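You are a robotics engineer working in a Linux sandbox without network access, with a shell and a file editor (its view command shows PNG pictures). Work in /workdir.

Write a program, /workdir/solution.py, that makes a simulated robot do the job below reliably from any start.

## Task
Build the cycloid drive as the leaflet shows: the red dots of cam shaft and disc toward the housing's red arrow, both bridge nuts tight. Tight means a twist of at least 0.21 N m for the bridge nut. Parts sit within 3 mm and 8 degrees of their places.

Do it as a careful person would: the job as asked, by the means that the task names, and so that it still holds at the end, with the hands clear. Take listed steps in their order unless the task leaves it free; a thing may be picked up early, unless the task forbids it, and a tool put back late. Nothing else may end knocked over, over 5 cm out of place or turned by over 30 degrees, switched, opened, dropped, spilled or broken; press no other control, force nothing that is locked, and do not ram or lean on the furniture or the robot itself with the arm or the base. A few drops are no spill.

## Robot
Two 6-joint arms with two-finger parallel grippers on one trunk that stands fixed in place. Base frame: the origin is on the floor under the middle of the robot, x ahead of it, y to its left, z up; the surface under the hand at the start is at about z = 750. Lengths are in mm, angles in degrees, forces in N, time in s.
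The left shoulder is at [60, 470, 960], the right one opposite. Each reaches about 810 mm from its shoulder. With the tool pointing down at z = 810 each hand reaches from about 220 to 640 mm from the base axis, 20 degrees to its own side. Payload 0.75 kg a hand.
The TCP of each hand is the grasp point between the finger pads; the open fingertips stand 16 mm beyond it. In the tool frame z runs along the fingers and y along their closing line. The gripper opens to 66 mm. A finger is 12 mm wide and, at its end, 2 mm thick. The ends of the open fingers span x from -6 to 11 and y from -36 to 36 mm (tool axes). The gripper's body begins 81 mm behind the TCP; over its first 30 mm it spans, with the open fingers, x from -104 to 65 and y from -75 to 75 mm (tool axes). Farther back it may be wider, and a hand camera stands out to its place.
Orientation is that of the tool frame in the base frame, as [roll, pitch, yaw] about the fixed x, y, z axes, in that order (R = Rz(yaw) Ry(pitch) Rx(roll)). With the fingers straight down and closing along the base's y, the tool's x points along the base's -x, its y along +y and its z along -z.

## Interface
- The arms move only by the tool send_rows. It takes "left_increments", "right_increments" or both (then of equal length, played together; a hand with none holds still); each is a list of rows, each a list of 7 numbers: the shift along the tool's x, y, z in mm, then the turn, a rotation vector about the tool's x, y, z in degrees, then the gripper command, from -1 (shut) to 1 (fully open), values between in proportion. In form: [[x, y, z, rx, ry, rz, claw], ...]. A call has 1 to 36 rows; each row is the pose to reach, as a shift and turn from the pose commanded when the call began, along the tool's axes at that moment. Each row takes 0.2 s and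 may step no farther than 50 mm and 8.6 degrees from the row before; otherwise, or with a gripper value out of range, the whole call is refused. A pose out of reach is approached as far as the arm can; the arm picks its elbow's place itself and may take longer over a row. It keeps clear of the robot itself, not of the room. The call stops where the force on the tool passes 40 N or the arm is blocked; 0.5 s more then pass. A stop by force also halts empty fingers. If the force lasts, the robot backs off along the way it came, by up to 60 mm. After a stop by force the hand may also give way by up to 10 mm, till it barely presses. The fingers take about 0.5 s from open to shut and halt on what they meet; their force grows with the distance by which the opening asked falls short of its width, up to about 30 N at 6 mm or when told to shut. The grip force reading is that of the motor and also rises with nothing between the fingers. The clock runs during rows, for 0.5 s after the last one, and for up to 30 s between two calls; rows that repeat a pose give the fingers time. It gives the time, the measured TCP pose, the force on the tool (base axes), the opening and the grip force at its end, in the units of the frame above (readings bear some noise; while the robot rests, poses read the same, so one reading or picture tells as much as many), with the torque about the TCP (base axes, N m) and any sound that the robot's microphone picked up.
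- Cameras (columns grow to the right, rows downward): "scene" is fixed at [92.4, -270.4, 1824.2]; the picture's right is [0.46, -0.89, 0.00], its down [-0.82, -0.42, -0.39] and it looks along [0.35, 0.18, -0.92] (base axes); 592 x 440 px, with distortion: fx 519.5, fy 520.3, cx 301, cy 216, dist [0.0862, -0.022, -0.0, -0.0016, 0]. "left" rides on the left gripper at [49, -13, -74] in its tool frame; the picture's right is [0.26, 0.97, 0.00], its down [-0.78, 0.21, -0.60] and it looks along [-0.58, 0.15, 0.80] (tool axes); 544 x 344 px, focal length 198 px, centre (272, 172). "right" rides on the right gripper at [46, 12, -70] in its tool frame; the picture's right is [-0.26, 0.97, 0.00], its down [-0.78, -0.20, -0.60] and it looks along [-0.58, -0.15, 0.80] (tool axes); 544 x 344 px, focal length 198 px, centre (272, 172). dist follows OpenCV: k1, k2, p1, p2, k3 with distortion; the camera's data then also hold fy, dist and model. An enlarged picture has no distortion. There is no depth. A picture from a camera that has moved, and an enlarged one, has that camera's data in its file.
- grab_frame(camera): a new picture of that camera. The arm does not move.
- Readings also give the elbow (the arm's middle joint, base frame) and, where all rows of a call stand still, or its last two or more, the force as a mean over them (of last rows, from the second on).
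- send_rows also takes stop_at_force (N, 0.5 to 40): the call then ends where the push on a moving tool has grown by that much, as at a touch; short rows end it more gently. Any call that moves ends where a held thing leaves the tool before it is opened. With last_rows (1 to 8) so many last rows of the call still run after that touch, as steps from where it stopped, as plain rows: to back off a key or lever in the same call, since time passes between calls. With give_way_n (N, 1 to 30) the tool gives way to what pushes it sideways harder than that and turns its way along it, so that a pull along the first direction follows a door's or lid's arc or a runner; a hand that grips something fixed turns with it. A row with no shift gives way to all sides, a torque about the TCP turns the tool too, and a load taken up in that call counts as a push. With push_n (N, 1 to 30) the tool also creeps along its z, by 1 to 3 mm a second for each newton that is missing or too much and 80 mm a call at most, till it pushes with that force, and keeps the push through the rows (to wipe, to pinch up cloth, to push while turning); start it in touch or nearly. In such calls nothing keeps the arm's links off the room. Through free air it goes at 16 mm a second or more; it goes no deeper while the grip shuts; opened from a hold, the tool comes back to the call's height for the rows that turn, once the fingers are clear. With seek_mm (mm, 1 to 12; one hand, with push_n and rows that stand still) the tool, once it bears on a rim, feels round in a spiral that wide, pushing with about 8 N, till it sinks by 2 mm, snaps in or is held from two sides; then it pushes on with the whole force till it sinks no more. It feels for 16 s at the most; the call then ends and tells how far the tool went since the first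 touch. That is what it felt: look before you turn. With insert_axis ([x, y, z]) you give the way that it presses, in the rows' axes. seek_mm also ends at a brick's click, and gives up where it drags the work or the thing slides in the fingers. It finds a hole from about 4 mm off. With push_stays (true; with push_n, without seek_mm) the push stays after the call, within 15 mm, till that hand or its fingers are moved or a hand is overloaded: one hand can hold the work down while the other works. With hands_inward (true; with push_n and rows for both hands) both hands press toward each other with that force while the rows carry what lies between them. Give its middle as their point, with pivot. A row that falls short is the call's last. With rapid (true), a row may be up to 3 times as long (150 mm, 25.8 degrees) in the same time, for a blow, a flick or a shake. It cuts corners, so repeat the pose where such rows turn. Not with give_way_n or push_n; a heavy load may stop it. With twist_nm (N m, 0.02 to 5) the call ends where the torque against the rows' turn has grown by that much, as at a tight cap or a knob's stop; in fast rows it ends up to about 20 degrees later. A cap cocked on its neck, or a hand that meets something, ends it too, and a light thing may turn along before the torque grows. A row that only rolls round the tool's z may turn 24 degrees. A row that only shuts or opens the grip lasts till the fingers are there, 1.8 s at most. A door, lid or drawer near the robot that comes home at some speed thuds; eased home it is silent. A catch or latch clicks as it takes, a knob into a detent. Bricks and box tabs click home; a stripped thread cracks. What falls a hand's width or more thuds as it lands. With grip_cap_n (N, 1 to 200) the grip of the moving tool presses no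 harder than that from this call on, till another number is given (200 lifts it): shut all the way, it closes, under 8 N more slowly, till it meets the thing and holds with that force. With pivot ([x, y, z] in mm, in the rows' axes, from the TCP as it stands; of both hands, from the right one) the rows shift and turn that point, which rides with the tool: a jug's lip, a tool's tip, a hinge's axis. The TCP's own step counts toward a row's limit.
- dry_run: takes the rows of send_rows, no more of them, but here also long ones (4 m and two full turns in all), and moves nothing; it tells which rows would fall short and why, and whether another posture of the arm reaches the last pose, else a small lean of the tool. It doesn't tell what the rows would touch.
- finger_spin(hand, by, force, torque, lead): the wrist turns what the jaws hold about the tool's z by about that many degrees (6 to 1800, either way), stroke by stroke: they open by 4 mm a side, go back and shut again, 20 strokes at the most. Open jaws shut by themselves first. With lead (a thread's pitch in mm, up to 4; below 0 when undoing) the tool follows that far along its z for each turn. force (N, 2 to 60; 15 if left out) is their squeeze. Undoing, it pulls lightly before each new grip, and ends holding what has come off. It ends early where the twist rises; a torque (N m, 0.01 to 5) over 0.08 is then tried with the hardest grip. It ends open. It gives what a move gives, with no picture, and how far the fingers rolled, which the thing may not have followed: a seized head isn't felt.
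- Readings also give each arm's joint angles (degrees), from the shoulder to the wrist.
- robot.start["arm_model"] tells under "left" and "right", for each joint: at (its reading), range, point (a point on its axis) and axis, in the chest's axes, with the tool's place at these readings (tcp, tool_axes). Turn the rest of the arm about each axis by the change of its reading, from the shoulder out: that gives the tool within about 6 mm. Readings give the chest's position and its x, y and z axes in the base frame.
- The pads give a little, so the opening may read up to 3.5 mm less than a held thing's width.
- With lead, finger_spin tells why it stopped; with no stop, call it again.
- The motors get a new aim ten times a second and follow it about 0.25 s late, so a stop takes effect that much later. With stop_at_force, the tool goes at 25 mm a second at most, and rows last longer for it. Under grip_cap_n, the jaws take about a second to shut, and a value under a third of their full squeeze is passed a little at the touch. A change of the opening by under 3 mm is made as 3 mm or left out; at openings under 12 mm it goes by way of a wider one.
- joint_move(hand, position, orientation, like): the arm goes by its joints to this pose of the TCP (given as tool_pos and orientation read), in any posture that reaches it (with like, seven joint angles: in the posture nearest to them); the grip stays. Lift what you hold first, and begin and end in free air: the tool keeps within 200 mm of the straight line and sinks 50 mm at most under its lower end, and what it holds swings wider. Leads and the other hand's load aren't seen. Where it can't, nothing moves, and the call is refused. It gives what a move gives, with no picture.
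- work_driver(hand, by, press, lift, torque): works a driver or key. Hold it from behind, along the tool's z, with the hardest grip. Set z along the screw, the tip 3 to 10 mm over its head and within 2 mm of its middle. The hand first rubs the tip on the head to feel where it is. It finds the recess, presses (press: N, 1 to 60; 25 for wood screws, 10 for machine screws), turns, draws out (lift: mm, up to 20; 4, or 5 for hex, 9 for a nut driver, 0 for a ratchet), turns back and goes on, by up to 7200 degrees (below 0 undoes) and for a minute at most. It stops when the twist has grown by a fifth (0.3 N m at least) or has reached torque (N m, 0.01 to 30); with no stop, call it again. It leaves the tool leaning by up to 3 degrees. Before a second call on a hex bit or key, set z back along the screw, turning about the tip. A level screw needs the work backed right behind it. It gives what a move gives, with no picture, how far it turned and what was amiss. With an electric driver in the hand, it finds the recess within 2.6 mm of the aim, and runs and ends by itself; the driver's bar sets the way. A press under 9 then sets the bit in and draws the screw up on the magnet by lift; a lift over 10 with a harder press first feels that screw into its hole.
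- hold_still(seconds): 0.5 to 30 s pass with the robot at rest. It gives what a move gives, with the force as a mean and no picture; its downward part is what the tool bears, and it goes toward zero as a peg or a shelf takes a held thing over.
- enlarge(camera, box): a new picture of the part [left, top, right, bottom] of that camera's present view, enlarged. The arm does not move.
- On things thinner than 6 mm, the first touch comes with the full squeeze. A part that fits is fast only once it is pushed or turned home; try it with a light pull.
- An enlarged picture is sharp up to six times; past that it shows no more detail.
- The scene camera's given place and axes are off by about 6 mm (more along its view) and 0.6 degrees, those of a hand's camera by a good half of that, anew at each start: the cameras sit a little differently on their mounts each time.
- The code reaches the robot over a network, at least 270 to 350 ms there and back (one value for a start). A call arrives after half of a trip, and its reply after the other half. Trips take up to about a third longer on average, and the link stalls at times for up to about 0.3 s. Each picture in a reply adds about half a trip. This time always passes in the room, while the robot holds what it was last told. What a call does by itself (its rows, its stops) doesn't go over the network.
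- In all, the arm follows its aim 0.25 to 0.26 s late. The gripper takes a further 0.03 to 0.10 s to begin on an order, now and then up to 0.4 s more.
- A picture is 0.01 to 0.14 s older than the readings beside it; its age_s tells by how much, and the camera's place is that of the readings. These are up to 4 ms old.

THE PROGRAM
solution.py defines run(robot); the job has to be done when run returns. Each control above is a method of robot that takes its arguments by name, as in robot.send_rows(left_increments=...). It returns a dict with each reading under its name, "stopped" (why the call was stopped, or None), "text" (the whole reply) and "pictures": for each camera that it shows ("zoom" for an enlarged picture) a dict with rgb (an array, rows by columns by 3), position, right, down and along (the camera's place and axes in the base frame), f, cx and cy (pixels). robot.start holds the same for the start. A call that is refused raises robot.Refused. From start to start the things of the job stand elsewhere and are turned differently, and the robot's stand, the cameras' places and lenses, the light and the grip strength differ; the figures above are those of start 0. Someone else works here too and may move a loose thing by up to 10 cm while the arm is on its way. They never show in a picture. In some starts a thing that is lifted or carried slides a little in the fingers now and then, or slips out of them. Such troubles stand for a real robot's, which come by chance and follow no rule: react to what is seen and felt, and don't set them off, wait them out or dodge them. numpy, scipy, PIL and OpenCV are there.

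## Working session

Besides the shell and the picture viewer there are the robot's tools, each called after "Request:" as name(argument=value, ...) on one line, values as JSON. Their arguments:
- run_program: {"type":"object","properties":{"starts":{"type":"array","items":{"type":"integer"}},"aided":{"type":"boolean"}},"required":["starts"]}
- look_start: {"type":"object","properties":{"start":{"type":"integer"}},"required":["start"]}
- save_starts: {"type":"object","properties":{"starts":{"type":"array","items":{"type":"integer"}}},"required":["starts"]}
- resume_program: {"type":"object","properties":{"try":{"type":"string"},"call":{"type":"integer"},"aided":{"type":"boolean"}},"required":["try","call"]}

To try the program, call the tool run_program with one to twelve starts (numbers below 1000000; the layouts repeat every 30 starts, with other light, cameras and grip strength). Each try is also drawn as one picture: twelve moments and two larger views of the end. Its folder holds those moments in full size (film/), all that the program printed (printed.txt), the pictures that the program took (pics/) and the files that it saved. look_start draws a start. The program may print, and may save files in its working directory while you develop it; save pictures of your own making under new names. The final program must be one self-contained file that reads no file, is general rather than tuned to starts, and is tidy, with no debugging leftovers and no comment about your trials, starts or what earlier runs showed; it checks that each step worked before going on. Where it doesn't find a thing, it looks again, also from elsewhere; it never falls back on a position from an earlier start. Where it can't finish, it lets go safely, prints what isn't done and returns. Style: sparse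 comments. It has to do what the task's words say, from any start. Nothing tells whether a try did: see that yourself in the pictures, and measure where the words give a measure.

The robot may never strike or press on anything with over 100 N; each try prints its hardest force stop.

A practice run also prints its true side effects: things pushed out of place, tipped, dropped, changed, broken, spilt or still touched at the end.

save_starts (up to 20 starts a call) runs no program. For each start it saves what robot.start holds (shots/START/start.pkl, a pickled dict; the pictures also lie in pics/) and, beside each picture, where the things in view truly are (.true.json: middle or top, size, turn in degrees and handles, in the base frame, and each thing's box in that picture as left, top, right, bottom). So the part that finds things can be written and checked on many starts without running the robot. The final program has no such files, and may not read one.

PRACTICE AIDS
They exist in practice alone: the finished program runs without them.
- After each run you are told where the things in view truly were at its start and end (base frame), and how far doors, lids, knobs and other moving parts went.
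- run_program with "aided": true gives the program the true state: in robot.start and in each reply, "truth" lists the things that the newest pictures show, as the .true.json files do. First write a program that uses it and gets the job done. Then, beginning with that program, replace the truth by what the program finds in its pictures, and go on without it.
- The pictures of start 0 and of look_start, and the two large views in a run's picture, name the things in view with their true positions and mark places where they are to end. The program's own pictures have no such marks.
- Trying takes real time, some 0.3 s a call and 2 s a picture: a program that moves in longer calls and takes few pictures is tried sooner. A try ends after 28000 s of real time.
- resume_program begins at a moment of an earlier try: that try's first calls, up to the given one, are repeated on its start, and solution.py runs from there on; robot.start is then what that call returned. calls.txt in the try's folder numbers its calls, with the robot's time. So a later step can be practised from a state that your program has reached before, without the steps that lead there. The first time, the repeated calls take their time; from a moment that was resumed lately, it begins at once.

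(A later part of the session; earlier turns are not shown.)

```bash
cd /workdir; cat src/80_job.py src/90_run.py
```

```text
# ---------------------------------------------------------------- handling parts

RETRIES = np.r_[np.zeros((2, 3)), polar(1.0, np.arange(3) * 120 * DEG)]
THREAD, PITCH, STROKE = 6.0, 1.0, -300 * DEG
SNUG_TWIST, TIGHT_TWIST, FIRM_TWIST = 0.12, 0.26, 0.32


class Slipped(Exception):
    """The part is no longer held as it was."""


def sits(part, pose):
    return (pose is not None and norm((pose - part.pose)[:2, 3]) < 2.8 and (pose - part.pose)[2, 3] < 2.8
            and lean(pose) < (6 if part.kind.radius < 20 else 3.2) * DEG)


def tight(twists):
    """Whether these readings, which hold some friction of the wrist, show a nut to be tight."""
    first, second, third = sorted(twists + [0, 0, 0], reverse=True)[:3]
    return (first + second) / 2 > FIRM_TWIST or third > TIGHT_TWIST


class Hands:
    """The moves that pick up, put down, insert and turn parts."""

    def __init__(self, robot):
        self.bench = Bench(robot)
        self.lost, self.misses, self.shoves = {}, 0, 0

    def descend(self, arm, pose, point, rises):
        """Lowers a point of the tool to these heights above where the pose has it, and gives the last miss."""
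        arm.go([raised(arm, pose, rises[0])], 12)
        return [arm.steer(shift(Z * rise) @ pose, point) for rise in rises[1:]][-1]

    def grip(self, arm, thing, hold, part=None):
        """Shuts the fingers on a loose thing, or on a fitted part, where a last look shows it. Gives its pose."""
        bench, kind, width, part = self.bench, thing.kind, thing.width, part or thing
        bench.use(arm)
        tool = thing.pose @ hold
        roomy = bench.terrain(part).headroom(tool, finger_points(width + ROOMY), 3) > 0.3
        arm.set_opening(width + (ROOMY if roomy else SNUG))
        over = thing.corners[:, 2].max() - carry(tool, finger_points(width))[:, 2].min()
        arm.failures.append(tool)
        travel(arm, bench.terrain(), raised(arm, tool, over + 20))
        seen = Thing(kind, thing.pose, np.array([4, 4, 1.5]), np.array([1.5, 1.5, 3]) * DEG)
        fit = sharpen(seen, arm.picture(box_around(thing.middle, kind.span / 2 + 9)), bench.bodies(part), 9)
        if fit.score < min(0.45, kind.least - 0.04) or norm(seen.middle - thing.middle) > 9:
            return None
        for _ in range(3):
            miss = self.descend(arm, seen.pose @ hold, PAD, (max(over + 3, 14), 6, 1))
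            if norm(miss) > 1.5:
                miss = arm.steer(seen.pose @ hold, PAD)
            if norm(miss) < 2.5:
                break
        if norm(miss) < 4.5:
            arm.open_to(0)
        if not width - 4.5 < arm.opening < width + 2.5:
            self.release(arm, width + (ROOMY if roomy else SNUG))
            return None
        arm.failures.pop()
        return seen.pose

    def release(self, arm, opening):
        arm.load = None
        with contextlib.suppress(Stopped):
            arm.open_to(opening)
            arm.go([raised(arm, arm.tool, 15), raised(arm, arm.tool, 42)], (8, 20))

    def pick(self, thing, grip):
        arm, thing.pose, thing.width = grip.arm, grip.pose, grip.width
        pose = self.grip(arm, thing, grip.hold)
        self.bench.loose.remove(thing)
        self.misses = self.misses + 1 if pose is None else 0
        if pose is None:
            self.lost[thing.kind] = thing
            return
        held = inverse(arm.tool) @ pose
        pad = carry(held @ grip.hold, PAD)
        if thing.kind.rolls and abs(held[1, 2]) < 0.7:
            held = shift(pad) @ turn(np.cross(held[:3, 2], unit(held[:3, 2] * (1 - Y)))) @ shift(-pad) @ held
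        arm.load = Thing(thing.kind, shift(-Y * pad) @ held)
        arm.load.width = grip.width
        if thing.kind.rolls or lean(pose) < 5 * DEG and norm(grip.hold[:2, 3]) < 7:
            arm.load.origin = pose
        if thing.kind is BRIDGE and not self.bench.rails:
            self.bench.rails.append((Shape().slab(32, 60, -RAILS, 0), thing.pose))

    def shove(self, thing):
        """Pushes a part that can't be gripped toward the open. Tells whether there was a way to."""
        bench = self.bench
        cost, arm, tools = best_shove(bench.terrain(thing), bench.arms, thing)
        if cost == np.inf or self.shoves > 7:
            return False
        self.misses, self.shoves = 0, self.shoves + 1
        bench.use(arm)
        arm.set_opening(0)
        travel(arm, bench.terrain(), raised(arm, tools[0], 35))
        bench.loose.remove(thing)
        self.lost[thing.kind] = thing
        self.descend(arm, tools[0], Z * TIP, (20, 8, 1))
        arm.go(arm.joints_for(tools[1:]), 3)
        self.release(arm, 0)
        return True

    def feel(self, arm):
        """Makes sure that the fingers still hold their part."""
        if arm.opening < arm.load.width - 4.5:
            self.lost[arm.load.kind], arm.load = Thing(arm.load.kind, arm.tool @ arm.load.pose), None
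            raise Slipped

    def inspect(self, arm, others=()):
        """Measures how the part lies in the fingers. Tells whether that is as thought, or None if it isn't seen."""
        self.feel(arm)
        load, was = arm.load, arm.load.pose
        box = box_around(load.middle, min(load.kind.span / 2, 45) + 2, -12, 12)
        view = arm.picture(carry(arm.tool, box)).seen_from(arm.mount)
        view.screens = [(finger_solids(load.width + 1), inverse(arm.mount))]
        fit = fit_held(load, view, [(shape, inverse(arm.tool) @ pose) for shape, pose in others])
        if fit and fit.score > (0.6 if others else 0.48):
            load.pose = fit.pose
            return norm(load.pose[:3, 3] - was[:3, 3]) < 4 and norm(load.pose[:3, 2] - was[:3, 2]) < 4 * DEG

    def held_as_thought(self, arm):
        verdict = self.inspect(arm)
        if verdict is None:
            raise Slipped
        return verdict

    def height(self, arm, target):
        """How far the held part is above the target."""
        self.feel(arm)
        return (arm.tool @ arm.load.pose)[2, 3] - target[2, 3]

    def set_down(self, arm, pose, blind=False):
        bench, load = self.bench, arm.load
        thing = Thing(load.kind, pose)
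        settle(thing, bench.ground())
        arm.failures.append(thing.pose @ inverse(load.pose))
        travel(arm, bench.terrain(), raised(arm, arm.failures[-1], 25))
        if not blind and not self.held_as_thought(arm):
            arm.failures.pop()
            return
        bench.bad_spots.append(thing.middle)
        self.descend(arm, thing.pose @ inverse(load.pose), load.pose[:3, 3], (12, 4, 0, -3))
        if self.height(arm, thing.pose) > 5 and not blind:
            raise Slipped
        bench.bad_spots.pop()
        arm.failures.pop()
        thing.pose = arm.tool @ load.pose
        settle(thing, bench.ground())
        bench.loose.append(thing)
        self.release(arm, load.width + 22)

    def tumble(self, arm):
        """Lowers the held part onto an edge, and draws the fingers out from under it."""
        bench, load = self.bench, arm.load
        thing = Thing(load.kind, arm.tool @ load.pose)
        pose = best_tumble(bench.terrain(), arm, bench.free_spots(thing))
        arm.failures.append(pose @ inverse(load.pose))
        travel(arm, bench.terrain(), raised(arm, arm.failures[-1], 25))
        self.descend(arm, arm.failures[-1], load.pose[:3, 3], (12, 4, 0, -1))
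        self.lost[load.kind], arm.load = Thing(load.kind, pose), None
        arm.open_to(load.width + ROOMY)
        arm.go([raised(arm, arm.tool @ shift(-Z * back), 2) for back in (20, 45, 70)], 4)

    def wiggle(self, arm):
        """Circles the fingertips a little, pressing a little more."""
        angle = np.arange(1, 25) * np.pi / 4
        size, circle = np.sin(angle / 6) * DEG, np.zeros((24, 6))
        circle[:, 1] = np.minimum(angle, 6) * 0.04 * DEG
        circle[:, 3:] = size[:, None] * np.c_[0.8 * np.cos(angle), 0.8 * np.sin(angle), 2 * np.sin(angle / 2)]
        arm.send(list(arm.aim + circle))

    def centre_bridge(self, arm, pose):
        """Lines the bridge up with the end of the shaft, which shows through its middle hole."""
        for _ in range(3):
            end, aim = Thing(SHAFT_END, pose, np.array([2, 2, 0.05]), 0.1 * DEG), arm.aim
            view = arm.picture(box_around(end.middle, 12))
            view.screens = []
            if sharpen(end, view, reach=3).score > 0.4:
                arm.line_up(end.pose @ inverse(arm.load.pose), arm.load.pose[:3, 3])
            if arm.aim is aim:
                return

    def enter(self, arm, target, gate, depth=2.5):
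        """Brings the held part through a gate above the target. Tells whether it went in."""
        mouth = shift(Z * gate) @ target @ inverse(arm.load.pose)
        arm.go([raised(arm, mouth, 13)], 12)
        arm.line_up(mouth, arm.load.pose[:3, 3])
        if arm.load.kind is BRIDGE:
            self.centre_bridge(arm, mouth @ arm.load.pose)
        arm.sink(self.height(arm, target) - gate + depth + 2)
        if self.height(arm, target) > gate - depth:
            arm.sink(2.5)
        if self.height(arm, target) > gate - depth:
            self.wiggle(arm)
        return self.height(arm, target) < gate - depth

    def press(self, arm, target):
        """Pushes the held part down to the target. Tells whether it got there."""
        tool, rises = target @ inverse(arm.load.pose), np.arange(self.height(arm, target), 0, -6)[1:]
        arm.go([raised(arm, tool, rise) for rise in [*rises, -3]], 3, onward=True)
        if self.height(arm, target) > 2.5:
            arm.steer(shift(Z * -3) @ tool, arm.load.pose[:3, 3])
        if self.height(arm, target) > 2.5:
            self.wiggle(arm)
        return self.height(arm, target) < 3

    def level(self, arm, others, limit):
        self.inspect(arm, others)
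        return lean(arm.tool @ arm.load.pose) < limit

    def push_home(self, arm, target, others):
        """Tells whether the held part, pressed down, is seen at the target, and hasn't just slid in the fingers."""
        for _ in range(2):
            if not (self.press(arm, target) and self.level(arm, others, 7 * DEG)):
                return False
            if self.height(arm, target) < 2.5:
                return True
        return False

    def mesh(self, arm, target, others):
        """Turns the flange on the shaft bit by bit, till its pins drop into the disc's holes."""
        for spin in sorted(np.arange(-44, 45, 4) * DEG, key=abs)[1:]:
            turned = target @ turn(Z * spin)
            joints = raised(arm, turned @ inverse(arm.load.pose), 11)
            if arm.leeway(joints) > -3 * DEG:
                arm.go([raised(arm, arm.tool, 8), joints], 10)
                if self.push_home(arm, turned, others):
                    return True
        return False

    def seat(self, arm, target, seat, housing):
        """Takes the held part through its gates and down to the target. Tells whether it is seen to be there."""
        others = [(HOUSING.shape, housing)] + [part.body for part in self.bench.assembly(housing)]
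        if not all(self.enter(arm, target, gate) for gate in seat.gates):
            return False
        if arm.load.kind is BRIDGE:
            arm.sink(max(0.0, self.height(arm, target) - seat.gates[0] + 7))
            if not self.level(arm, others, 2.8 * DEG):
                arm.go([raised(arm, target @ inverse(arm.load.pose), seat.gates[0] + 5)], 4)
                return False
        return self.push_home(arm, target, others) or arm.load.kind is FLANGE and self.mesh(arm, target, others)

    def start_thread(self, arm, target, turns):
        """Turns the held nut onto its stud, and tells whether it then withstands a light pull."""
        self.enter(arm, target, STUD - NUT_LEVEL)
        if self.height(arm, target) < THREAD + 1.8:
            arm.follow(arm.course(shift(Z * (THREAD - 4)) @ target @ turns @ inverse(arm.load.pose)))
        before = self.height(arm, target)
        arm.go([raised(arm, arm.tool, 8)], 4)
        return self.height(arm, target) < min(before + 4, THREAD + 4.5)

    def insert(self, arm, pose, seat):
        """Takes the held part to this pose in the housing's frame. Gives the housing's pose if it got there."""
        bench, load, kind = self.bench, arm.load, arm.load.kind
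        if kind is NUT:
            grips = np.array([turn(Z * spin) for spin in SPINS]) @ inverse(load.pose)
            _, hold, turns = best_turn(bench.terrain(), Thing(NUT, bench.housing.pose @ pose), STROKE, [arm], grips)
            pose = pose @ hold @ load.pose
        arm.failures.append(bench.housing.pose @ pose @ inverse(load.pose))
        for attempt, offset in enumerate(RETRIES):
            was, past = bench.housing.pose, np.array([30, arm.aside, 0]) * (kind is BRIDGE and attempt % 2 == 0)
            tool = was @ pose @ inverse(load.pose) @ shift(past)
            over = CLUTTER + 14 - carry(tool, hull_points(arm))[:, 2].min()
            travel(arm, bench.terrain(), raised(arm, tool, max(over, seat.gates[0] + 25)))
            if not self.held_as_thought(arm):
                arm.failures.pop()
                return None
            housing = bench.sight_housing(arm, 65 if kind.radius < 20 and kind is not NUT else 90)
            if norm((bench.housing.pose - was)[:3, 3]) > 12:
                return None
            if housing is None:
                continue
            target = housing @ shift(offset) @ pose
            if self.start_thread(arm, target, turns) if kind is NUT else self.seat(arm, target, seat, housing):
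                arm.failures.pop()
                return housing

    def locate(self, part, housing=None):
        """Where looks show a part that should be in its seat, in the housing's frame; None if they don't."""
        bench, kind, pose = self.bench, part.kind, None
        for bearing in (None, 0, 70, -70):
            arm = bench.busy
            if bearing is not None:
                bench.face(arm, carry(bench.housing.pose, part.middle), 170, bearing, 20)
            if bearing is not None or housing is None:
                housing = bench.sight_housing(arm, 75)
            if housing is None:
                continue
            others = [(HOUSING.shape, housing)] + [other.body for other in bench.assembly(housing, part)]
            view = arm.picture(box_around(carry(housing, part.middle), kind.span / 2 + 5))
            spins = np.outer((0, 12, -12, 24, -24, 36, -36) if kind is SHAFT else (0,), Z * DEG)
            guesses = [Thing(kind, housing @ part.pose @ turn(Z * yaw), np.array([1, 1, 2.5]), np.array([2, 2, 10]) * DEG)
                       for yaw in np.arange(5 if kind is SHAFT and part is bench.fitted[-1] else 1) * 72 * DEG]
            score, seen = max(((sharpen(guess, view, others, 3, turns=spins).score, inverse(housing) @ guess.pose)
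                               for guess in guesses), key=lambda item: item[0])
            if score > (0.45 if kind is SHAFT else 0.58) and (seen - part.pose)[2, 3] > -4.5:
                pose = seen
                if sits(part, pose):
                    part.pose = standing(part.pose[:3, 3], yaw_of(pose))
                    break
        return pose

    def measure(self, part):
        """Corrects a fitted part's turn by a look at it, and tells whether it is in its seat."""
        return sits(part, self.locate(part))

    def grip_to_turn(self, part, angle):
        """Grips a fitted part. Gives the arm, and the tool's poses for turning it toward that angle."""
        bench = self.bench
        for _ in range(4):
            thing = Thing(part.kind, bench.housing.pose @ part.pose)
            arms = sorted(bench.arms, key=lambda arm: arm is not bench.busy)
            arm, hold, turns = best_turn(bench.terrain(part), thing, angle, arms, np.concatenate(holds(part.kind)[:13]))
            pose = self.grip(arm, thing, hold, part)
            if pose is not None:
                return arm, upright(pose, thing.pose[2, 3]) @ turns @ hold
            self.measure(part)
        raise Unfinished(f"the fitted {part.kind.name} can't be gripped")

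    def twist(self, part, angle):
        """Turns a fitted part about its axis, as far toward that angle as one grip allows."""
        arm, tools = self.grip_to_turn(part, angle)
        motions = tools @ inverse(tools[0])
        arm.follow(arm.course(motions @ arm.tool)[1:])
        part.pose = part.pose @ turn(turn_of(motions[-1]))
        self.release(arm, part.kind.width + SNUG + 2)

    def stroke(self, arm, tools, twists):
        """Turns the held nut through these poses, in short steps once it bears. Tells whether it went all the way."""
        aims, count, bears = arm.course(shift(-1.2 * Z) @ tools)[1:], 1, False
        while len(aims) and not tight(twists) and arm.opening > NUT.width - 2.5:
            arm.follow(aims[:count])
            twists.append(arm.twist)
            bears |= arm.twist > SNUG_TWIST
            aims, count = aims[count:], 1 if bears and max(twists[-3:]) > SNUG_TWIST else 3
        if bears:
            arm.unwind()
        return not len(aims)

    def grip_again(self, arm, tools):
        """Turns the open fingers back round the nut and shuts them. Tells whether they hold it."""
        arm.follow(arm.course(tools[::-1]))
        if norm(arm.tool[:3, 3] - tools[0, :3, 3]) > 2.5:
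            self.descend(arm, tools[0], Z * TIP, (12, 6, 1))
        arm.open_to(0)
        return abs(arm.opening - NUT.width + 1) < 3

    def screw_down(self, nut):
        """Turns a started nut, stroke by stroke, and tells whether it got tight and is down on the bridge."""
        arm, turned, twists = None, 0.0, []
        while not tight(twists) and turned < 2 * THREAD:
            if arm is None:
                arm, tools = self.grip_to_turn(nut, STROKE)
            whole, sink = self.stroke(arm, tools, twists), (len(tools) - 1) * NOTCH / (2 * np.pi) * PITCH
            fall = shift(-Z * np.clip(nut.pose[2, 3] - PLATE - NUT_LEVEL, 0, THREAD if tight(twists) else sink))
            nut.pose, tools, turned = fall @ nut.pose, fall @ tools, turned + sink
            arm.open_to(NUT.width + 13)
            if tight(twists) or turned >= 2 * THREAD or not (whole and self.grip_again(arm, tools)):
                arm = self.release(arm, NUT.width + 13)
        return tight(twists) and self.measure(nut)


# ---------------------------------------------------------------- the job

class Fitter(Hands):
    """The leaflet's steps. Each can be called again, and goes on from where the work stands."""

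    plan = None

    def fitted(self, kind):
        return [part for part in self.bench.fitted if part.kind is kind]

    def fetch(self, kind, seats):
        """Picks up the part of this kind that is easiest to bring to a seat."""
        bench = self.bench
        if not any(thing.kind is kind for thing in bench.loose):
            bench.search(kind)
        things, ground = [thing for thing in bench.loose if thing.kind is kind], bench.ground()
        things = [thing for thing in things if ground.height(thing.middle) > TABLE + MAT_HEIGHT + 1] or things
        for detours in (False, True):
            self.plan = Plan(bench, min(things, key=lambda thing: abs(thing.pose[2, 2])), seats, detours)
            cost, thing = min(((self.plan.best_grip(thing).cost, thing) for thing in things), key=lambda item: item[0])
            if cost < 7:
                break
        if kind is not PIN or cost == np.inf or lies(thing.pose):
            if not bench.study(thing):
                bench.loose.remove(thing)
                self.lost[kind] = thing
                return
            self.plan = Plan(bench, thing, seats, True)
        grip = self.choose_grip(thing)
        if (grip is None or self.misses > 3) and self.shove(thing):
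            return
        if grip is None:
            raise Unfinished(f"no grip suits the {kind.name}")
        self.pick(thing, grip)

    def choose_grip(self, thing):
        for _ in range(40):
            grip = self.plan.any_grip(thing)
            if grip.cost == np.inf:
                return None
            self.bench.use(grip.arm)
            grip.arm.set_opening(grip.width + ROOMY)
            if grip.arm.may_reach(grip.pose @ grip.hold):
                return grip
            grip.arm.barred.append(grip.pose @ grip.hold)

    def replan(self, arm, seats):
        thing = copy.copy(arm.load)
        thing.pose = arm.tool @ thing.pose
        return Plan(self.bench, thing, seats, True)

    def deliver(self, arm, seats):
        """Takes the held part to a seat, or to a spot where it can be gripped better."""
        self.feel(arm)
        bench, kind, held = self.bench, arm.load.kind, (arm, inverse(arm.load.pose), arm.load.width)
        plan, self.plan = self.plan, None
        if plan is None or plan.best_stop(*held)[0] > 9:
            plan = self.replan(arm, seats)
        cost, pose, seat = plan.best_stop(*held)
        if cost == np.inf:
            self.put_aside(arm)
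            return
        if seat is None:
            self.set_down(arm, pose)
            return
        housing = self.insert(arm, inverse(plan.housing) @ pose, seat)
        if housing is None:
            return
        thing = Thing(kind, arm.tool @ arm.load.pose)
        self.release(arm, arm.load.width + SNUG + 2)
        fitted, pose = self.confirm(thing, seat, housing if kind is PIN else None)
        if pose is None:
            self.lost[kind] = thing
        elif not fitted:
            bench.loose.append(Thing(kind, bench.housing.pose @ pose))

    def confirm(self, thing, seat, housing=None):
        """Looks for a part in a seat, and counts it as fitted if it is home. Gives that, and the pose seen."""
        part = Thing(thing.kind, standing(seat.pose[:3, 3] + Z * (THREAD - 0.5) * (thing.kind is NUT),
                                          yaw_of(inverse(self.bench.housing.pose) @ thing.pose)))
        self.bench.fitted.append(part)
        pose = self.locate(part, housing)
        if not sits(part, pose):
            self.bench.fitted.remove(part)
        return sits(part, pose), pose

    def recover(self, thing, seats):
        """Looks for a lost part where it last was: in a seat there, and then all around."""
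        bench, fitted, pose = self.bench, False, None
        for seat in seats:
            if norm((carry(bench.housing.pose, seat.pose[:3, 3]) - thing.middle)[:2]) < 12:
                fitted, pose = self.confirm(thing, seat)
        if not fitted:
            count = len(bench.loose)
            bench.search_near(thing.kind, thing.middle)
            if pose is not None and len(bench.loose) == count:
                bench.loose.append(Thing(thing.kind, bench.housing.pose @ pose))

    def install(self, kind, seats):
        """Brings a part of this kind to each of the seats."""
        bench, doubts = self.bench, 0
        for _ in range(32 + 8 * len(seats)):
            free = [seat for seat in seats
                    if all(norm(part.pose[:2, 3] - seat.pose[:2, 3]) > 5 for part in self.fitted(kind))]
            if not free:
                return
            try:
                if kind in self.lost:
                    self.recover(self.lost.pop(kind), free)
                elif not bench.busy.load:
                    self.fetch(kind, free)
                elif doubts > 2:
                    self.put_aside(bench.busy)
                else:
                    self.deliver(bench.busy, free)
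            except (Stopped, Slipped):
                doubts += 1
            doubts *= bool(bench.busy.load)
        raise Unfinished(f"the {kind.name} could not be fitted")

    def put_aside(self, arm):
        self.feel(arm)
        plan = self.replan(arm, [])
        for drop in (2, 6, 12):
            cost, pose, _ = plan.best_stop(arm, inverse(arm.load.pose), arm.load.width, drop)
            if cost < np.inf:
                self.set_down(arm, pose, blind=True)
                return
        self.tumble(arm)

    def take_off(self, part):
        arm, tools = self.grip_to_turn(part, NOTCH)
        self.bench.fitted.remove(part)
        arm.load = Thing(part.kind, inverse(arm.tool) @ self.bench.housing.pose @ part.pose)
        self.put_aside(arm)

    def cam_error(self):
        shaft, = self.fitted(SHAFT)
        if not self.measure(shaft):
            raise Unfinished("the cam shaft is not in its place")
        housing = self.bench.housing.pose
        fit = fit_bar(self.bench.busy.picture(box_around(carry(housing @ shaft.pose, BAR[0]), 7)), housing @ shaft.pose)
        if fit and fit.score > 0.6 and fit.share > 0.9:
            shaft.pose = standing(shaft.pose[:3, 3], yaw_of(inverse(housing) @ fit.pose))
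        return yaw_of(shaft.pose)

    def point_cam(self, tolerance):
        for attempt in range(8):
            error = self.cam_error()
            if abs(error) < tolerance + attempt * 0.4 * DEG:
                return
            self.twist(*self.fitted(SHAFT), -error)
        raise Unfinished("the cam's dot does not point to the arrow")

    def fit_pins(self):
        self.install(PIN, [Seat(hole - 8 * Z, 0, (8,)) for hole in RING])

    def fit_shaft(self):
        self.install(SHAFT, [Seat(-CAM_FOOT * Z, 0, (CAM_FOOT,))])
        self.point_cam(5 * DEG)

    def fit_bush(self):
        self.install(BUSH, [Seat(ECCENTRIC * X, 0, (SHAFT_TOP - CAM_FOOT, CAM_TOP - CAM_FOOT))])
        self.point_cam(5 * DEG)

    def fit_disc(self):
        self.install(DISC, [Seat(ECCENTRIC * X, 0, (19.2,))])

    def fit_flange(self):
        for attempt in range(4):
            for flange in self.fitted(FLANGE):
                self.take_off(flange)
            self.point_cam(2.5 * DEG)
            self.install(FLANGE, [Seat(2.7 * Z, 0, (SHAFT_TOP - CAM_FOOT - 20,))])
            if abs(self.cam_error()) < (5.5 + attempt / 2) * DEG:
                return
        raise Unfinished("the cam turns away from the arrow under the flange")

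    def fit_bridge(self):
        self.install(BRIDGE, [Seat(BRIDGE_LEVEL * Z, 0, (STUD - BRIDGE_LEVEL,))])

    def tighten(self, nut):
        for _ in range(4):
            with contextlib.suppress(Stopped):
                if self.screw_down(nut):
                    return
        raise Unfinished("a bridge nut does not get tight")

    def fit_nuts(self):
        self.install(NUT, [Seat(post + NUT_LEVEL * Z, 0, (STUD - NUT_LEVEL,)) for post in POSTS])
        first, second = self.fitted(NUT)
        for nut in (second, first, second):
            self.tighten(nut)

    def withdraw(self):
        """Puts down what a hand still holds, and clears the work."""
        bench = self.bench
        arm = bench.busy or bench.arms[0]
        for _ in range(3):
            with contextlib.suppress(Unfinished, Stopped, Slipped, arm.robot.Refused):
                if arm.load:
                    self.put_aside(arm)
        with contextlib.suppress(Stopped, arm.robot.Refused):
            travel(arm, bench.terrain(), bench.rest_joints(arm))


def run(robot):
    fitter = Fitter(robot)
    steps = [("finding the parts", fitter.bench.survey), ("the ring pins", fitter.fit_pins),
             ("the cam shaft", fitter.fit_shaft), ("the bush", fitter.fit_bush), ("the disc", fitter.fit_disc),
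             ("the flange", fitter.fit_flange), ("the bridge", fitter.fit_bridge), ("the nuts", fitter.fit_nuts)]
    stops = 0
    while steps:
        try:
            steps[0][1]()
            steps, stops = steps[1:], 0
        except Exception as trouble:
            stops += 1
            if stops > 4 or isinstance(trouble, Unfinished):
                print(f"Not done: {', '.join(name for name, _ in steps)}; {trouble}.")
                break
    fitter.withdraw()
    if not steps:
        print("The drive is built and both nuts are tight.")
```

```bash
cd /workdir; awk '$1>=1734 && $1<=1835' runs/050_start141/trace.txt | cut -c1-230; echo; awk '$1>=935 && $1<=1000' runs/050_start145/trace.txt | cut -c1-230
```

```text
  1734 #874   grip right output flange [ 300. -349.  779.] lean 0 tilt 0 [ 0.16  0.01 -0.09  0.44 -1.01 -0.04] F[-2. -1.  1.] op27.2
  1734 #874   best_stop right 0.3 seat [296. -69. 778.] 0
  1734 #874   best_stop right 0.3 seat [296. -69. 778.] 0
  1740 #876   held output flange k169 sc 0.69 sh 0.84 d [-1.14 -0.1  -0.11 -0.04 -0.32 -0.  ]
  1740 #876   inspect True [ 1.88 -0.12 15.34] [ 0.02  0.   -1.  ]
  1740 #877   see sight_housing housing k170 sc 0.82 sh 0.32 d [ 0.06 -0.26 -0.09 -0.03  0.16  0.02]
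  1744 #879       jog line_up [ 0.    0.75  0.   -0.13 -1.25  0.12] got [ 0.01  1.4  -0.46 -0.2  -0.57  0.21] [296.97 -69.29 809.08]
  1746 #880       jog line_up [ 0.    0.    0.    0.05 -0.13 -0.08] got [ 0.07  0.01 -0.   -0.02 -0.15  0.08] [296.84 -68.51 808.97]
  1746 #880   line_up [0.2  0.97 2.66] bend 74
  1748 #881       jog sink [0.   0.88 0.   0.   0.   0.  ] got [-0.01  0.39 -0.07 -0.07 -0.24  0.03] [297.37 -68.28 806.08]
  1749 #882       jog sink [0.   0.31 0.   0.   0.   0.  ] got [-0.01  0.36  0.16  0.03 -0.24 -0.01] [296.84 -69.14 802.42]
  1749 #882   enter True 27.900000000000006 [ 0.2   0.34 24.01  0.61 -0.08]
  1755 #884       jog steer [ 0.    0.91  0.   -0.02 -0.33  0.1 ] got [ 0.    0.59 -0.16  0.08 -0.36 -0.03] [297.48 -67.3  778.74]
  1755 #884   press True [0.83 2.18 0.33 0.49 0.09] F[-5. -6. 15.] op27.4
  1755 #885   held output flange k171 sc 0.71 sh 0.85 d [ 0.49 -0.24 -4.68  0.7  -0.49  0.1 ]
  1755 #885   inspect False [ 2.62 -0.01 10.67] [ 0.03  0.01 -1.  ]
  1755 #885   level True 1.2
  1760 #887       jog steer [ 0.    0.98  0.    0.01 -0.07 -0.19] got [ 0.    0.08 -0.13  0.    0.05  0.  ] [298.25 -66.71 783.29]
  1762 #888 STOPPED send_rows stopped in row 8 (right hand): the force on the tool passed its limit at 40 N (the readings are from after the stop); the commanded pose is now the measured one
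  1765 #890   wiggle raised Stopped('stopped in row 8 (right hand): the force on the tool passed its limit at 40 N (the readings are from after the stop); the commanded pose is now the measured one')
  1765 #890   press raised Stopped('stopped in row 8 (right hand): the force on the tool passed its limit at 40 N (the readings are from after the stop); the commanded pose is now the measured one')
  1765 #890   seat raised Stopped('stopped in row 8 (right hand): the force on the tool passed its limit at 40 N (the readings are from after the stop); the commanded pose is now the measured one')
  1765 #890   insert raised Stopped('stopped in row 8 (right hand): the force on the tool passed its limit at 40 N (the readings are from after the stop); the commanded pose is now the measured one')
  1765 #890   best_stop right 0.4 seat [297. -69. 778.] 0
  1771 #892   held output flange k172 sc 0.63 sh 0.85 d [-0.11  0.21 -0.22 -0.47 -0.94 -0.09]
  1771 #892   inspect True [ 2.98 -0.04 10.47] [ 0.05  0.   -1.  ]
  1771 #893   see sight_housing housing k173 sc 0.68 sh 0.43 d [-0.2   0.34 -0.25 -0.07 -0.09 -0.04]
  1776 #895       jog line_up [ 0.    1.05  0.   -0.09 -0.86  0.16] got [-0.01  0.41 -0.43 -0.04 -0.69  0.2 ] [299.17 -64.37 819.26]
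  1777 #896       jog line_up [ 0.    0.88  0.   -0.03  0.35 -0.04] got [-0.02  0.2  -0.16 -0.23  0.04  0.37] [300.25 -64.59 818.35]
  1779 #897       jog line_up [ 0.    0.77  0.    0.24  0.5  -0.45] got [-0.16  0.32 -0.47  0.27  0.78 -0.27] [299.96 -65.52 818.03]
  1781 #898       jog line_up [ 0.    0.73  0.    0.31  0.3  -0.47] got [-0.11  0.13 -0.18  0.1   0.4  -0.15] [299.97 -66.47 817.87]
  1782 #899       jog line_up [ 0.    0.71  0.    0.44  0.12 -0.52] got [-0.22  0.11 -0.11  0.46  0.13 -0.81] [299.97 -66.57 817.52]
  1784 #900       jog line_up [ 0.    0.67  0.    0.45  0.13 -0.14] got [-0.16  0.09 -0.08  0.47 -0.03 -0.05] [299.83 -65.86 817.26]
  1784 #900   line_up [ 3.51  3.26 11.11] bend 72
  1786 #901 STOPPED send_rows stopped in row 7 (right hand): the force on the tool passed its limit at 40 N (the readings are from after the stop); the commanded pose is now the measured one
  1786 #901 ASTRAY right 10 from [58. 43. 72.  3. 66. 48.] aim [59. 48. 73.  3. 66. 47.] is [58. 43. 72.  3. 66. 48.] rep [58.  32.   0.  83.   2.9 66.1 47.4] ["right joints allow a turn about the tool's z of: [120.0, -220.0]", 's
  1789 #903   enter raised Stopped('stopped in row 7 (right hand): the force on the tool passed its limit at 40 N (the readings are from after the stop); the commanded pose is now the measured one')
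  1789 #903   seat raised Stopped('stopped in row 7 (right hand): the force on the tool passed its limit at 40 N (the readings are from after the stop); the commanded pose is now the measured one')
  1789 #903   insert raised Stopped('stopped in row 7 (right hand): the force on the tool passed its limit at 40 N (the readings are from after the stop); the commanded pose is now the measured one')
  1789 #903   best_stop right 0.7 seat [296. -69. 778.] 0
  1796 #905   held output flange k174 sc 0.68 sh 0.85 d [-0.05 -0.01 -0.05 -0.09  0.38 -0.01]
  1796 #905   inspect True [ 2.74 -0.09 10.41] [ 0.04  0.   -1.  ]
  1796 #906   see sight_housing housing k175 sc 0.80 sh 0.41 d [ 0.08  0.38 -0.13  0.11  0.07  0.03]
  1801 #908       jog line_up [ 0.    0.97  0.    0.22 -0.95 -0.06] got [-0.1   0.23 -0.17  0.28 -0.88 -0.15] [299.29 -65.14 819.13]
  1802 #909       jog line_up [ 0.    0.84  0.    0.17  0.14 -0.14] got [ 0.    0.3  -0.31 -0.01  0.01  0.11] [299.9  -64.05 818.13]
  1804 #910       jog line_up [ 0.    0.71  0.    0.18  0.52 -0.25] got [-0.07  0.05  0.    0.16  0.27 -0.44] [299.3  -65.18 817.63]
  1806 #911       jog line_up [0.   0.66 0.   0.18 0.24 0.04] got [-0.2   0.21 -0.29  0.44  0.25 -0.22] [299.51 -64.94 817.23]
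  1807 #912       jog line_up [ 0.    0.61  0.    0.19  0.35 -0.16] got [ 0.05  0.15 -0.11 -0.05  0.19  0.08] [299.16 -65.18 816.54]
  1809 #913       jog line_up [ 0.    0.52  0.    0.14  0.31 -0.15] got [-0.02  0.19 -0.24  0.04  0.32 -0.04] [299.04 -65.43 816.04]
  1809 #913   line_up [2.56 3.4  9.77] bend 77
  1811 #914 STOPPED send_rows stopped in row 8 (right hand): the force on the tool passed its limit at 40 N (the readings are from after the stop); the commanded pose is now the measured one
  1815 #916   enter raised Stopped('stopped in row 8 (right hand): the force on the tool passed its limit at 40 N (the readings are from after the stop); the commanded pose is now the measured one')
  1815 #916   seat raised Stopped('stopped in row 8 (right hand): the force on the tool passed its limit at 40 N (the readings are from after the stop); the commanded pose is now the measured one')
  1815 #916   insert raised Stopped('stopped in row 8 (right hand): the force on the tool passed its limit at 40 N (the readings are from after the stop); the commanded pose is now the measured one')
  1815 #916   best_stop right 104.0 spot [ 300. -350.  758.] 0
  1826 #919       jog steer [ 0.    1.62  0.    0.15 -1.36 -0.07] got [ 0.05  1.71  0.01 -0.04 -1.11 -0.11] [ 298.88 -350.83  761.63]
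  1827 #920       jog steer [ 0.    0.73  0.    0.1  -0.94  0.16] got [ 0.09  0.48 -0.11  0.04 -0.87  0.66] [ 301.21 -349.09  759.49]
  1829 #921       jog steer [ 0.    0.94  0.   -0.1  -0.43 -0.28] got [-0.14  0.3   0.08  0.15 -0.18 -0.36] [ 300.48 -349.77  757.82]
  1829 #921   descend [-0.48 -0.23 -2.82] F[-8. -4. 22.] op27.4
  1833 #923   set_down [ 300. -350.  758.] 0 True
  1833 #923 STATE f923

   939 #478   held lobed disc k86 sc 0.79 sh 0.82 d [-0.61 -0.34 -0.24 -0.43 -0.3  -0.03]
   939 #478   inspect True [ 1.66 -0.43 15.84] [ 0.02 -0.01 -1.  ]
   939 #479   see sight_housing housing k87 sc 0.85 sh 0.19 d [ 0.63  0.31  0.06  0.02  0.04 -0.19]
   944 #481       jog line_up [ 0.    0.31  0.   -0.11 -1.04 -0.09] got [-0.02  0.13  0.02 -0.08 -1.23 -0.17] [387.84   3.34 802.86]
   946 #482       jog line_up [0.   0.   0.   0.01 0.18 0.06] got [-0.03  0.1  -0.19  0.    0.54 -0.04] [387.25   2.   802.82]
   947 #483       jog line_up [ 0.    0.    0.    0.08 -0.19  0.06] got [-0.04 -0.06  0.03  0.19 -0.06 -0.09] [387.11   2.41 803.24]
   949 #484       jog line_up [ 0.    0.22  0.   -0.01 -0.15  0.09] got [ 0.02  0.06 -0.06 -0.   -0.22  0.02] [387.51   3.38 803.01]
   950 #485       jog line_up [ 0.    0.    0.   -0.07  0.13  0.1 ] got [ 0.01  0.02  0.01 -0.05  0.1   0.03] [387.28   2.92 802.72]
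   950 #485   line_up [1.09 1.91 7.66] bend 38
   953 #486       jog sink [0.   1.22 0.   0.   0.   0.  ] got [-0.04  0.83 -0.36  0.09  0.15 -0.05] [386.76   1.96 796.26]
   955 #487       jog sink [0.   0.25 0.   0.   0.   0.  ] got [-0.    0.05 -0.07  0.    0.03 -0.  ] [386.86   2.06 796.16]
   960 #488   wiggle F[4. 6. 9.] op37.8
   960 #488   enter True 19.2 [-3.7   0.29 12.03  1.27  0.67]
   966 #490       jog steer [ 0.    1.21  0.   -0.45 -1.02  0.29] got [-0.05  0.31 -0.32 -0.04 -0.08 -0.04] [385.78   2.26 783.41]
   968 #491 STOPPED send_rows stopped in row 7 (right hand): the force on the tool passed its limit at 41 N (the readings are from after the stop); the commanded pose is now the measured one
   971 #493   wiggle raised Stopped('stopped in row 7 (right hand): the force on the tool passed its limit at 41 N (the readings are from after the stop); the commanded pose is now the measured one')
   971 #493   press raised Stopped('stopped in row 7 (right hand): the force on the tool passed its limit at 41 N (the readings are from after the stop); the commanded pose is now the measured one')
   971 #493   seat raised Stopped('stopped in row 7 (right hand): the force on the tool passed its limit at 41 N (the readings are from after the stop); the commanded pose is now the measured one')
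   971 #493   insert raised Stopped('stopped in row 7 (right hand): the force on the tool passed its limit at 41 N (the readings are from after the stop); the commanded pose is now the measured one')
   971 #493   best_stop right 4.4 seat [386.   1. 776.] 0
   975 #495   held lobed disc k88 sc 0.77 sh 0.82 d [ 1.99 -1.14 -1.07  4.78 11.87  4.64]
   975 #495   inspect False [ 0.94 -0.59 15.04] [-0.19  0.07 -0.98]
   975 #495   insert False F[1. 2. 3.] op38.0
   975 #495   best_stop right 5.8 spot [ 370. -290.  758.] 0
   984 #497   held lobed disc k89 sc 0.79 sh 0.82 d [-0.12  0.   -0.29  0.25 -0.38  0.21]
   984 #497   inspect True [ 0.9  -0.54 14.74] [-0.19  0.07 -0.98]
   988 #499       jog steer [ 0.    1.4   0.    1.1  -0.9  -1.15] got [-0.15  1.46 -0.03  1.57 -0.91 -1.61] [ 370.25 -290.05  761.82]
   990 #500       jog steer [ 0.    0.68  0.    0.24 -0.53 -0.31] got [ 0.12  0.47  0.04  0.24 -0.3  -0.51] [ 369.14 -289.53  758.99]
   992 #501       jog steer [ 0.    0.72  0.   -0.33 -0.79  0.55] got [ 0.01  0.21 -0.07  0.06 -0.35  0.33] [ 370.18 -288.93  758.17]
   992 #501   descend [-0.18 -1.07 -3.17] F[-7. -6. 17.] op38.0
   995 #503   set_down [ 370. -290.  758.] 0 0
   995 #503 STATE f503
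```

```bash
cd /workdir; cat src/40_arm.py; grep -h "  bar " runs/050_start*/trace.txt | cut -c1-80 | awk '{print $7,$9,$11,$13}' | tr '\n' ';'
```

```text
# ---------------------------------------------------------------- the arms

UPPER_ARM, FOREARM, HAND = 305.94, 300.0, 199.8
LOWEST = np.array([-150, -50, 20, -150, 8, -168]) * DEG
HIGHEST = np.array([150, 79, 150, 150, 118, 168]) * DEG
FULL_OPENING = 66.0

# A joint stops short of its aim by its play, which grows with the load, and droops under the load.
PLAY = np.array([0.12, 0.17, 0.17, 0.13, 0.17, 0.13]) * DEG
PLAY_PER_LOAD = np.array([0, 0.08, 0.08, 0, 0, 0]) * DEG
DROOP_PER_LOAD = np.array([0, 0.14, 0.14, 0.5, 0.35, 0]) * DEG
SMALL_STEP = np.array([0.05, 0.05, 0.05, 0.2, 0.2, 0.2]) * DEG
SHOULDER = np.eye(6)[1]

# An arm's errors: the joints' offsets, their bending per N m, and a nudge of the camera's mount.
ARM_USUAL = np.r_[np.array([0, 0.15, -0.6, 0, 0, 0, 0, 0, 0.15, 0.27, 0.17, 0]) * DEG, np.zeros(6)]
ARM_DOUBT = np.r_[np.array([1, 0.7, 0.7, 2.5, 1.7, 3.5, 0, 0.05, 0.08, 0.1, 0.1, 0]) * DEG, [4] * 3, [0.7 * DEG] * 3]


def about(axis, angle):
    c, s = np.cos(angle), np.sin(angle)
    i, j = (axis + 1) % 3, (axis + 2) % 3
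    out = np.zeros(np.shape(angle) + (3, 3))
    out[..., axis, axis] = 1
    out[..., i, i], out[..., i, j], out[..., j, i], out[..., j, j] = c, -s, s, c
    return out


def compose(rotation, position):
    pose = np.zeros(np.broadcast_shapes(rotation.shape[:-2], np.shape(position)[:-1]) + (4, 4))
    pose[..., :3, :3], pose[..., :3, 3], pose[..., 3, 3] = rotation, position, 1
    return pose


def pointing_down(yaw, tilt):
    """Tool axes that lean toward yaw by tilt, with the camera on the lower side."""
    return about(2, yaw) @ about(1, np.pi - tilt)


class Linkage:
    """The kinematics of one arm."""

    def __init__(self, shoulder):
        self.shoulder = np.array(shoulder, float)

    def chain(self, joints):
        """The joints' points and axes, and the tool's pose."""
        base = about(2, joints[..., 0])
        upper = base @ about(1, joints[..., 1])
        fore = upper @ about(1, joints[..., 2])
        rolled = fore @ about(2, joints[..., 3])
        tool = rolled @ about(1, joints[..., 4]) @ about(2, joints[..., 5])
        elbow = self.shoulder + UPPER_ARM * upper[..., 2]
        wrist = elbow + FOREARM * fore[..., 2]
        shoulder = np.broadcast_to(self.shoulder, wrist.shape)
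        points = np.stack([shoulder, shoulder, elbow, wrist, wrist, wrist], -2)
        axes = np.stack([base[..., 2], base[..., 1], base[..., 1], fore[..., 2], rolled[..., 1], tool[..., 2]], -2)
        return points, axes, compose(tool, wrist + HAND * tool[..., 2])

    def pose(self, joints):
        return self.chain(joints)[2]

    def joints(self, pose):
        wrist = pose[..., :3, 3] - HAND * pose[..., :3, 2] - self.shoulder
        cosine = ((wrist ** 2).sum(-1) - UPPER_ARM ** 2 - FOREARM ** 2) / (2 * UPPER_ARM * FOREARM)
        bend = np.arccos(np.clip(cosine, -1, 1))
        swing = np.arctan2(wrist[..., 1], wrist[..., 0])
        lift = (np.arctan2(np.hypot(wrist[..., 0], wrist[..., 1]), wrist[..., 2])
                - np.arctan2(FOREARM * np.sin(bend), UPPER_ARM + FOREARM * np.cos(bend)))
        m = np.swapaxes(about(2, swing) @ about(1, lift + bend), -1, -2) @ pose[..., :3, :3]
        return np.stack([swing, lift, bend, np.arctan2(m[..., 1, 2], m[..., 0, 2]),
                         np.arccos(np.clip(m[..., 2, 2], -1, 1)), np.arctan2(m[..., 2, 1], -m[..., 2, 0])], -1)

    def torques(self, joints):
        """What the arm's own weight puts on each joint, in N m."""
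        points, axes, tool = self.chain(joints)
        elbow, wrist = points[..., 2, :], points[..., 3, :]
        masses = [(0.79, 0.3 * self.shoulder + 0.7 * elbow, 2), (0.73, (elbow + wrist) / 2, 3),
                  (0.9, wrist + 70 * tool[..., :3, 2] - 8 * tool[..., :3, 0], 6)]
        total = np.zeros(np.shape(joints))
        for mass, at, count in masses:
            lever = at[..., None, :] - points[..., :count, :]
            total[..., :count] += 0.0098 * mass * (axes[..., :count, 1] * lever[..., 0]
                                                   - axes[..., :count, 0] * lever[..., 1])
        return total

    def slopes(self, joints, point):
        """How a nudge about that point, carried by the tool, follows from the joints."""
        points, axes, _ = self.chain(joints)
        return np.c_[np.cross(axes, point - points), axes].T


def lens_pose(picture):
    axes = np.array([picture[key] for key in ("right", "down", "along")], float).T
    return compose(Rotation.from_matrix(axes).as_matrix(), np.array(picture["position"], float))


class Stopped(Exception):
    """The robot ended a move early."""


class Arm:
    """One arm. Joints are as the motors read them; poses are where the hand truly is."""

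    def __init__(self, robot, side):
        self.robot, self.side = robot, side
        self.sign = 1 if side == "left" else -1
        self.linkage = Linkage((60, 470 * self.sign, 960))
        self.read(robot.start)
        self.aim, self.ways, self.trim = self.joints, np.zeros(6), None
        self.claw = 1.0
        self.load, self.failures, self.barred = None, [], []
        wide = robot.start["pictures"][side]
        self.wide = View(Image(np.asarray(wide["rgb"])), wide["f"], (wide["cx"] - 0.5, wide["cy"] - 0.5), np.eye(4))
        self.given_mount = inverse(self.linkage.pose(self.joints)) @ lens_pose(wide)
        self.errors = ARM_USUAL.copy()

    def read(self, reply):
        self.reply = reply
        axes = Rotation.from_euler("xyz", reply[self.side + "_orientation"], degrees=True).as_matrix()
        self.joints = self.linkage.joints(compose(axes, np.array(reply[self.side + "_tool_pos"], float)))
        self.opening, self.twist = float(reply[self.side + "_opening"]), -axes[:, 2] @ reply[self.side + "_ft_torque"]
        return reply

    def true_joints(self, joints, errors=None):
        errors = self.errors if errors is None else errors
        return joints + errors[:6] + errors[6:12] * self.linkage.torques(joints)

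    def pose_at(self, joints):
        return self.linkage.pose(self.true_joints(joints))

    def joints_for(self, pose):
        joints = self.linkage.joints(pose)
        return 2 * joints - self.true_joints(joints)

    def leeway(self, joints):
        """How far the joints are from their limits, or, as a like angle, the hand from the arm's own foot."""
        reach = np.linalg.norm((self.linkage.pose(joints)[..., :3, 3] - self.linkage.shoulder)[..., :2], axis=-1)
        return np.minimum(np.minimum(joints - LOWEST, HIGHEST - joints).min(-1), (reach - 175) / UPPER_ARM)

    @property
    def tool(self):
        return self.pose_at(self.joints)

    @property
    def mount(self):
        return nudge(self.given_mount, self.errors[12:])

    @property
    def aside(self):
        """How far along the closing line the camera has to look to see past the load."""
        return 5 * self.given_mount[1, 3] if self.load and self.load.kind.radius > 20 else 0.0

    def picture(self, points=None):
        """A view of the whole field, or enlarged so that it just holds these points."""
        if points is None:
            shot = self.robot.grab_frame(camera=self.side)["pictures"][self.side]
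        else:
            uv, size = self.wide.seen_from(self.tool @ self.mount).project(points), self.wide.size
            box = size * np.clip(((uv.max(0) - uv.min(0)) / size).max(), 1 / 6, 1)
            corner = np.clip((uv.max(0) + uv.min(0) - box) / 2, 0, size - box)
            box = [int(round(v)) for v in (*corner, *(corner + box))]
            shot = self.robot.enlarge(camera=self.side, box=box)["pictures"]["zoom"]
        self.joints = self.linkage.joints(lens_pose(shot) @ inverse(self.given_mount))
        screens = [(finger_solids(self.opening), np.eye(4))] + ([self.load.body] if self.load else [])
        return View(Image(np.asarray(shot["rgb"])), float(shot["f"]), (shot["cx"] - 0.5, shot["cy"] - 0.5),
                    self.tool @ self.mount, [(shape, inverse(self.mount) @ pose) for shape, pose in screens], self)

    def rows_for(self, path):
        steps = inverse(self.linkage.pose(self.aim)) @ self.linkage.pose(np.array(path))
        return np.c_[steps[:, :3, 3], Rotation.from_matrix(steps[:, :3, :3]).as_rotvec(degrees=True)]

    def order(self, rows):
        return {self.side + "_increments": np.c_[rows, np.full(len(rows), self.claw)].tolist()}

    def play(self, rows):
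        return self.read(self.robot.send_rows(**self.order(rows)))["stopped"]

    def may_reach(self, pose):
        """Whether the robot lets the hand come that near to its body."""
        above, there = self.joints_for(np.array([shift(Z * 90) @ pose, shift([-4, 0, -3]) @ pose]))
        text = self.robot.dry_run(**self.order(self.rows_for([*np.linspace(self.aim, above, 9)[1:], there])))["text"]
        return not ("robot's body" in text and "last pose" in text)

    def send(self, path):
        """Plays a list of joint aims, one a row."""
        for first in range(0, len(path), 36):
            rows, self.aim = self.rows_for(path[first:first + 36]), path[first:first + 36][-1]
            reason = self.play(rows)
            lag = gap(self.linkage.pose(self.joints), self.linkage.pose(self.aim))
            if reason or "out of reach" in self.reply["text"] or norm(lag[:3]) > 45 or norm(lag[3:]) > 9 * DEG:
                self.back_off()
                raise Stopped(reason or "a pose was out of reach")

    def stride(self, start, end, pace):
        """Joint aims from start to end, in steps no longer than pace mm."""
        poses = self.linkage.pose(start + np.linspace(0, 1, 9)[:, None] * (end - start))
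        steps = np.array([gap(a, b) for a, b in zip(poses, poses[1:])])
        rows = 8 * max(np.linalg.norm(steps[:, :3], axis=1).max() / pace,
                       np.linalg.norm(steps[:, 3:], axis=1).max() / (min(8.0, pace / 2) * DEG))
        count = int(rows) + 1
        return list(start + (np.arange(1, count + 1) / count)[:, None] * (end - start))

    def lead(self, joints, ways):
        """The aim that brings the joints there when they move these ways."""
        torques = self.linkage.torques(joints)
        return joints + ways * (PLAY + PLAY_PER_LOAD * np.abs(torques)) - DROOP_PER_LOAD * torques

    def go(self, stations, pace=45.0, onward=False):
        """Moves through these joint stations. Onward, it keeps the lead that the aim has now."""
        trim = self.aim - self.lead(self.joints, self.ways) if onward else 0.0
        path, last = [self.aim], self.joints
        for joints, step in zip(stations, np.broadcast_to(pace, len(stations))):
            ways = np.where(np.abs(joints - last) > 0.02 * DEG, np.sign(joints - last), self.ways)
            if (ways != self.ways).any():
                path += self.stride(path[-1], self.lead(last, ways) + trim, 45.0)
            path += self.stride(path[-1], self.lead(joints, ways) + trim, step)
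            last, self.ways, self.trim = joints, ways, None
        self.send(path[1:] + path[-1:])

    def course(self, poses):
        """The aims for a row of closely spaced poses; joints that hardly move on the way get no lead."""
        joints = self.joints_for(poses)
        return self.lead(joints, np.clip(np.gradient(joints, axis=0) / (0.4 * DEG), -1, 1))

    def follow(self, aims):
        self.ways, self.trim = np.zeros(6), None
        self.send(self.stride(self.aim, aims[0], 45.0) + [*aims[1:], aims[-1]])

    def correction(self, pose, point):
        """The step of the shoulder and the wrist that takes a point of the tool to where that pose has it.

        These follow small steps well; the other joints, and a shoulder that turns back, do not.
        """
        step, used, weights = np.zeros(6), [1, 3, 4, 5], np.array([1, 1, 1, 5, 5, 60])
        for _ in range(3):
            now = self.pose_at(self.joints + step)
            miss = np.r_[carry(pose, point) - carry(now, point), turn_of(pose @ inverse(now))]
            slopes = self.linkage.slopes(self.true_joints(self.joints + step), carry(now, point))[:, used]
            step[used] += np.linalg.lstsq(slopes * weights[:, None], miss * weights, rcond=None)[0]
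        return np.maximum(step, np.where(SHOULDER, 0, -np.inf))

    def jog(self, step, pace=4.0):
        """Moves on by a small step. Joints that are to stay get an aim in the middle of their play."""
        trim = self.aim - self.lead(self.joints, self.ways)
        if self.trim is not None:
            trim[3:] = (self.trim + (trim - self.trim) * (self.ways != 0) / 2)[3:]
        self.ways, self.trim = np.clip(step / SMALL_STEP, -1, 1), trim
        start = self.lead(self.joints, self.ways) + trim
        self.send(self.stride(self.aim, start, 45.0) + self.stride(start, start + step, pace) + [start + step])

    def steer(self, pose, point):
        self.jog(self.correction(pose, point))
        return carry(pose, point) - carry(self.tool, point)

    def line_up(self, pose, point):
        """Sets the wrist so that lowering the shoulder alone takes the point to where that pose has it."""
        goal = carry(pose, point)
        for _ in range(6):
            step, height = self.correction(pose, point), carry(self.tool, point)[2] - goal[2]
            if height < 8 and norm((carry(self.pose_at(self.joints + step * SHOULDER), point) - goal)[:2]) < 0.5:
                return
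            step[1] *= 1 - 6 / height if height > 8 else 0
            self.jog(step)

    def sink(self, depth):
        self.jog(SHOULDER * depth / norm((self.tool[:3, 3] - self.linkage.shoulder)[:2]), 2.0)

    def unwind(self):
        self.send([np.r_[self.aim[:5], self.joints[5]]])

    def jump(self, joints):
        """Goes there by an order that doesn't build on the last aim."""
        self.ways, self.trim = np.zeros(6), None
        aim = self.lead(joints, self.ways)
        pose = self.linkage.pose(aim)
        angles = Rotation.from_matrix(pose[:3, :3]).as_euler("xyz", degrees=True)
        self.read(self.robot.joint_move(hand=self.side, position=pose[:3, 3].tolist(), orientation=angles.tolist(),
                                        like=list(self.reply[self.side + "_joint angles"])))
        self.aim = aim

    def back_off(self):
        """Rises from wherever the last order has left the aim, and takes a known aim again."""
        if not self.load:
            self.set_opening(self.opening + 12)
        self.play(np.outer([0, 0, 10, 20, 30, 40, 40], np.r_[self.tool[2, :3], 0, 0, 0]))
        self.jump(np.clip(self.joints, LOWEST, HIGHEST))

    def set_opening(self, opening):
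        self.claw = float(np.clip(2 * opening / FULL_OPENING - 1, -1, 1))

    def open_to(self, opening, rows=3):
        self.set_opening(opening)
        self.send([self.aim] * rows)
sh scale yaw d;sh scale yaw d;sh scale yaw d;sh scale yaw d;sh scale yaw d;sh scale yaw d;sh scale yaw d;sh scale yaw d;sh scale yaw d;sh scale yaw d;sh scale yaw d;sh scale yaw d;sh scale yaw d;sh scale yaw d;sh scale yaw d;sh scale yaw d;sh scale yaw d;sh scale yaw d;sh scale yaw d;sh scale yaw d;sh scale yaw d;sh scale yaw d;sh scale yaw d;sh scale yaw d;sh scale yaw d;sh scale yaw d;sh scale yaw d;sh scale yaw d;sh scale yaw d;sh scale yaw d;sh scale yaw d;sh scale yaw d;sh scale yaw d;sh scale yaw d;sh scale yaw d;sh scale yaw d;sh scale yaw d;sh scale yaw d;sh scale yaw d;sh scale yaw d;sh scale yaw d;sh scale yaw d;sh scale yaw d;sh scale yaw d;sh scale yaw d;sh scale yaw d;sh scale yaw d;sh scale yaw d;sh scale yaw d;sh scale yaw d;sh scale yaw d;sh scale yaw d;sh scale yaw d;sh scale yaw d;sh scale yaw d;sh scale yaw d;sh scale yaw d;sh scale yaw d;sh scale yaw d;sh scale yaw d;
```

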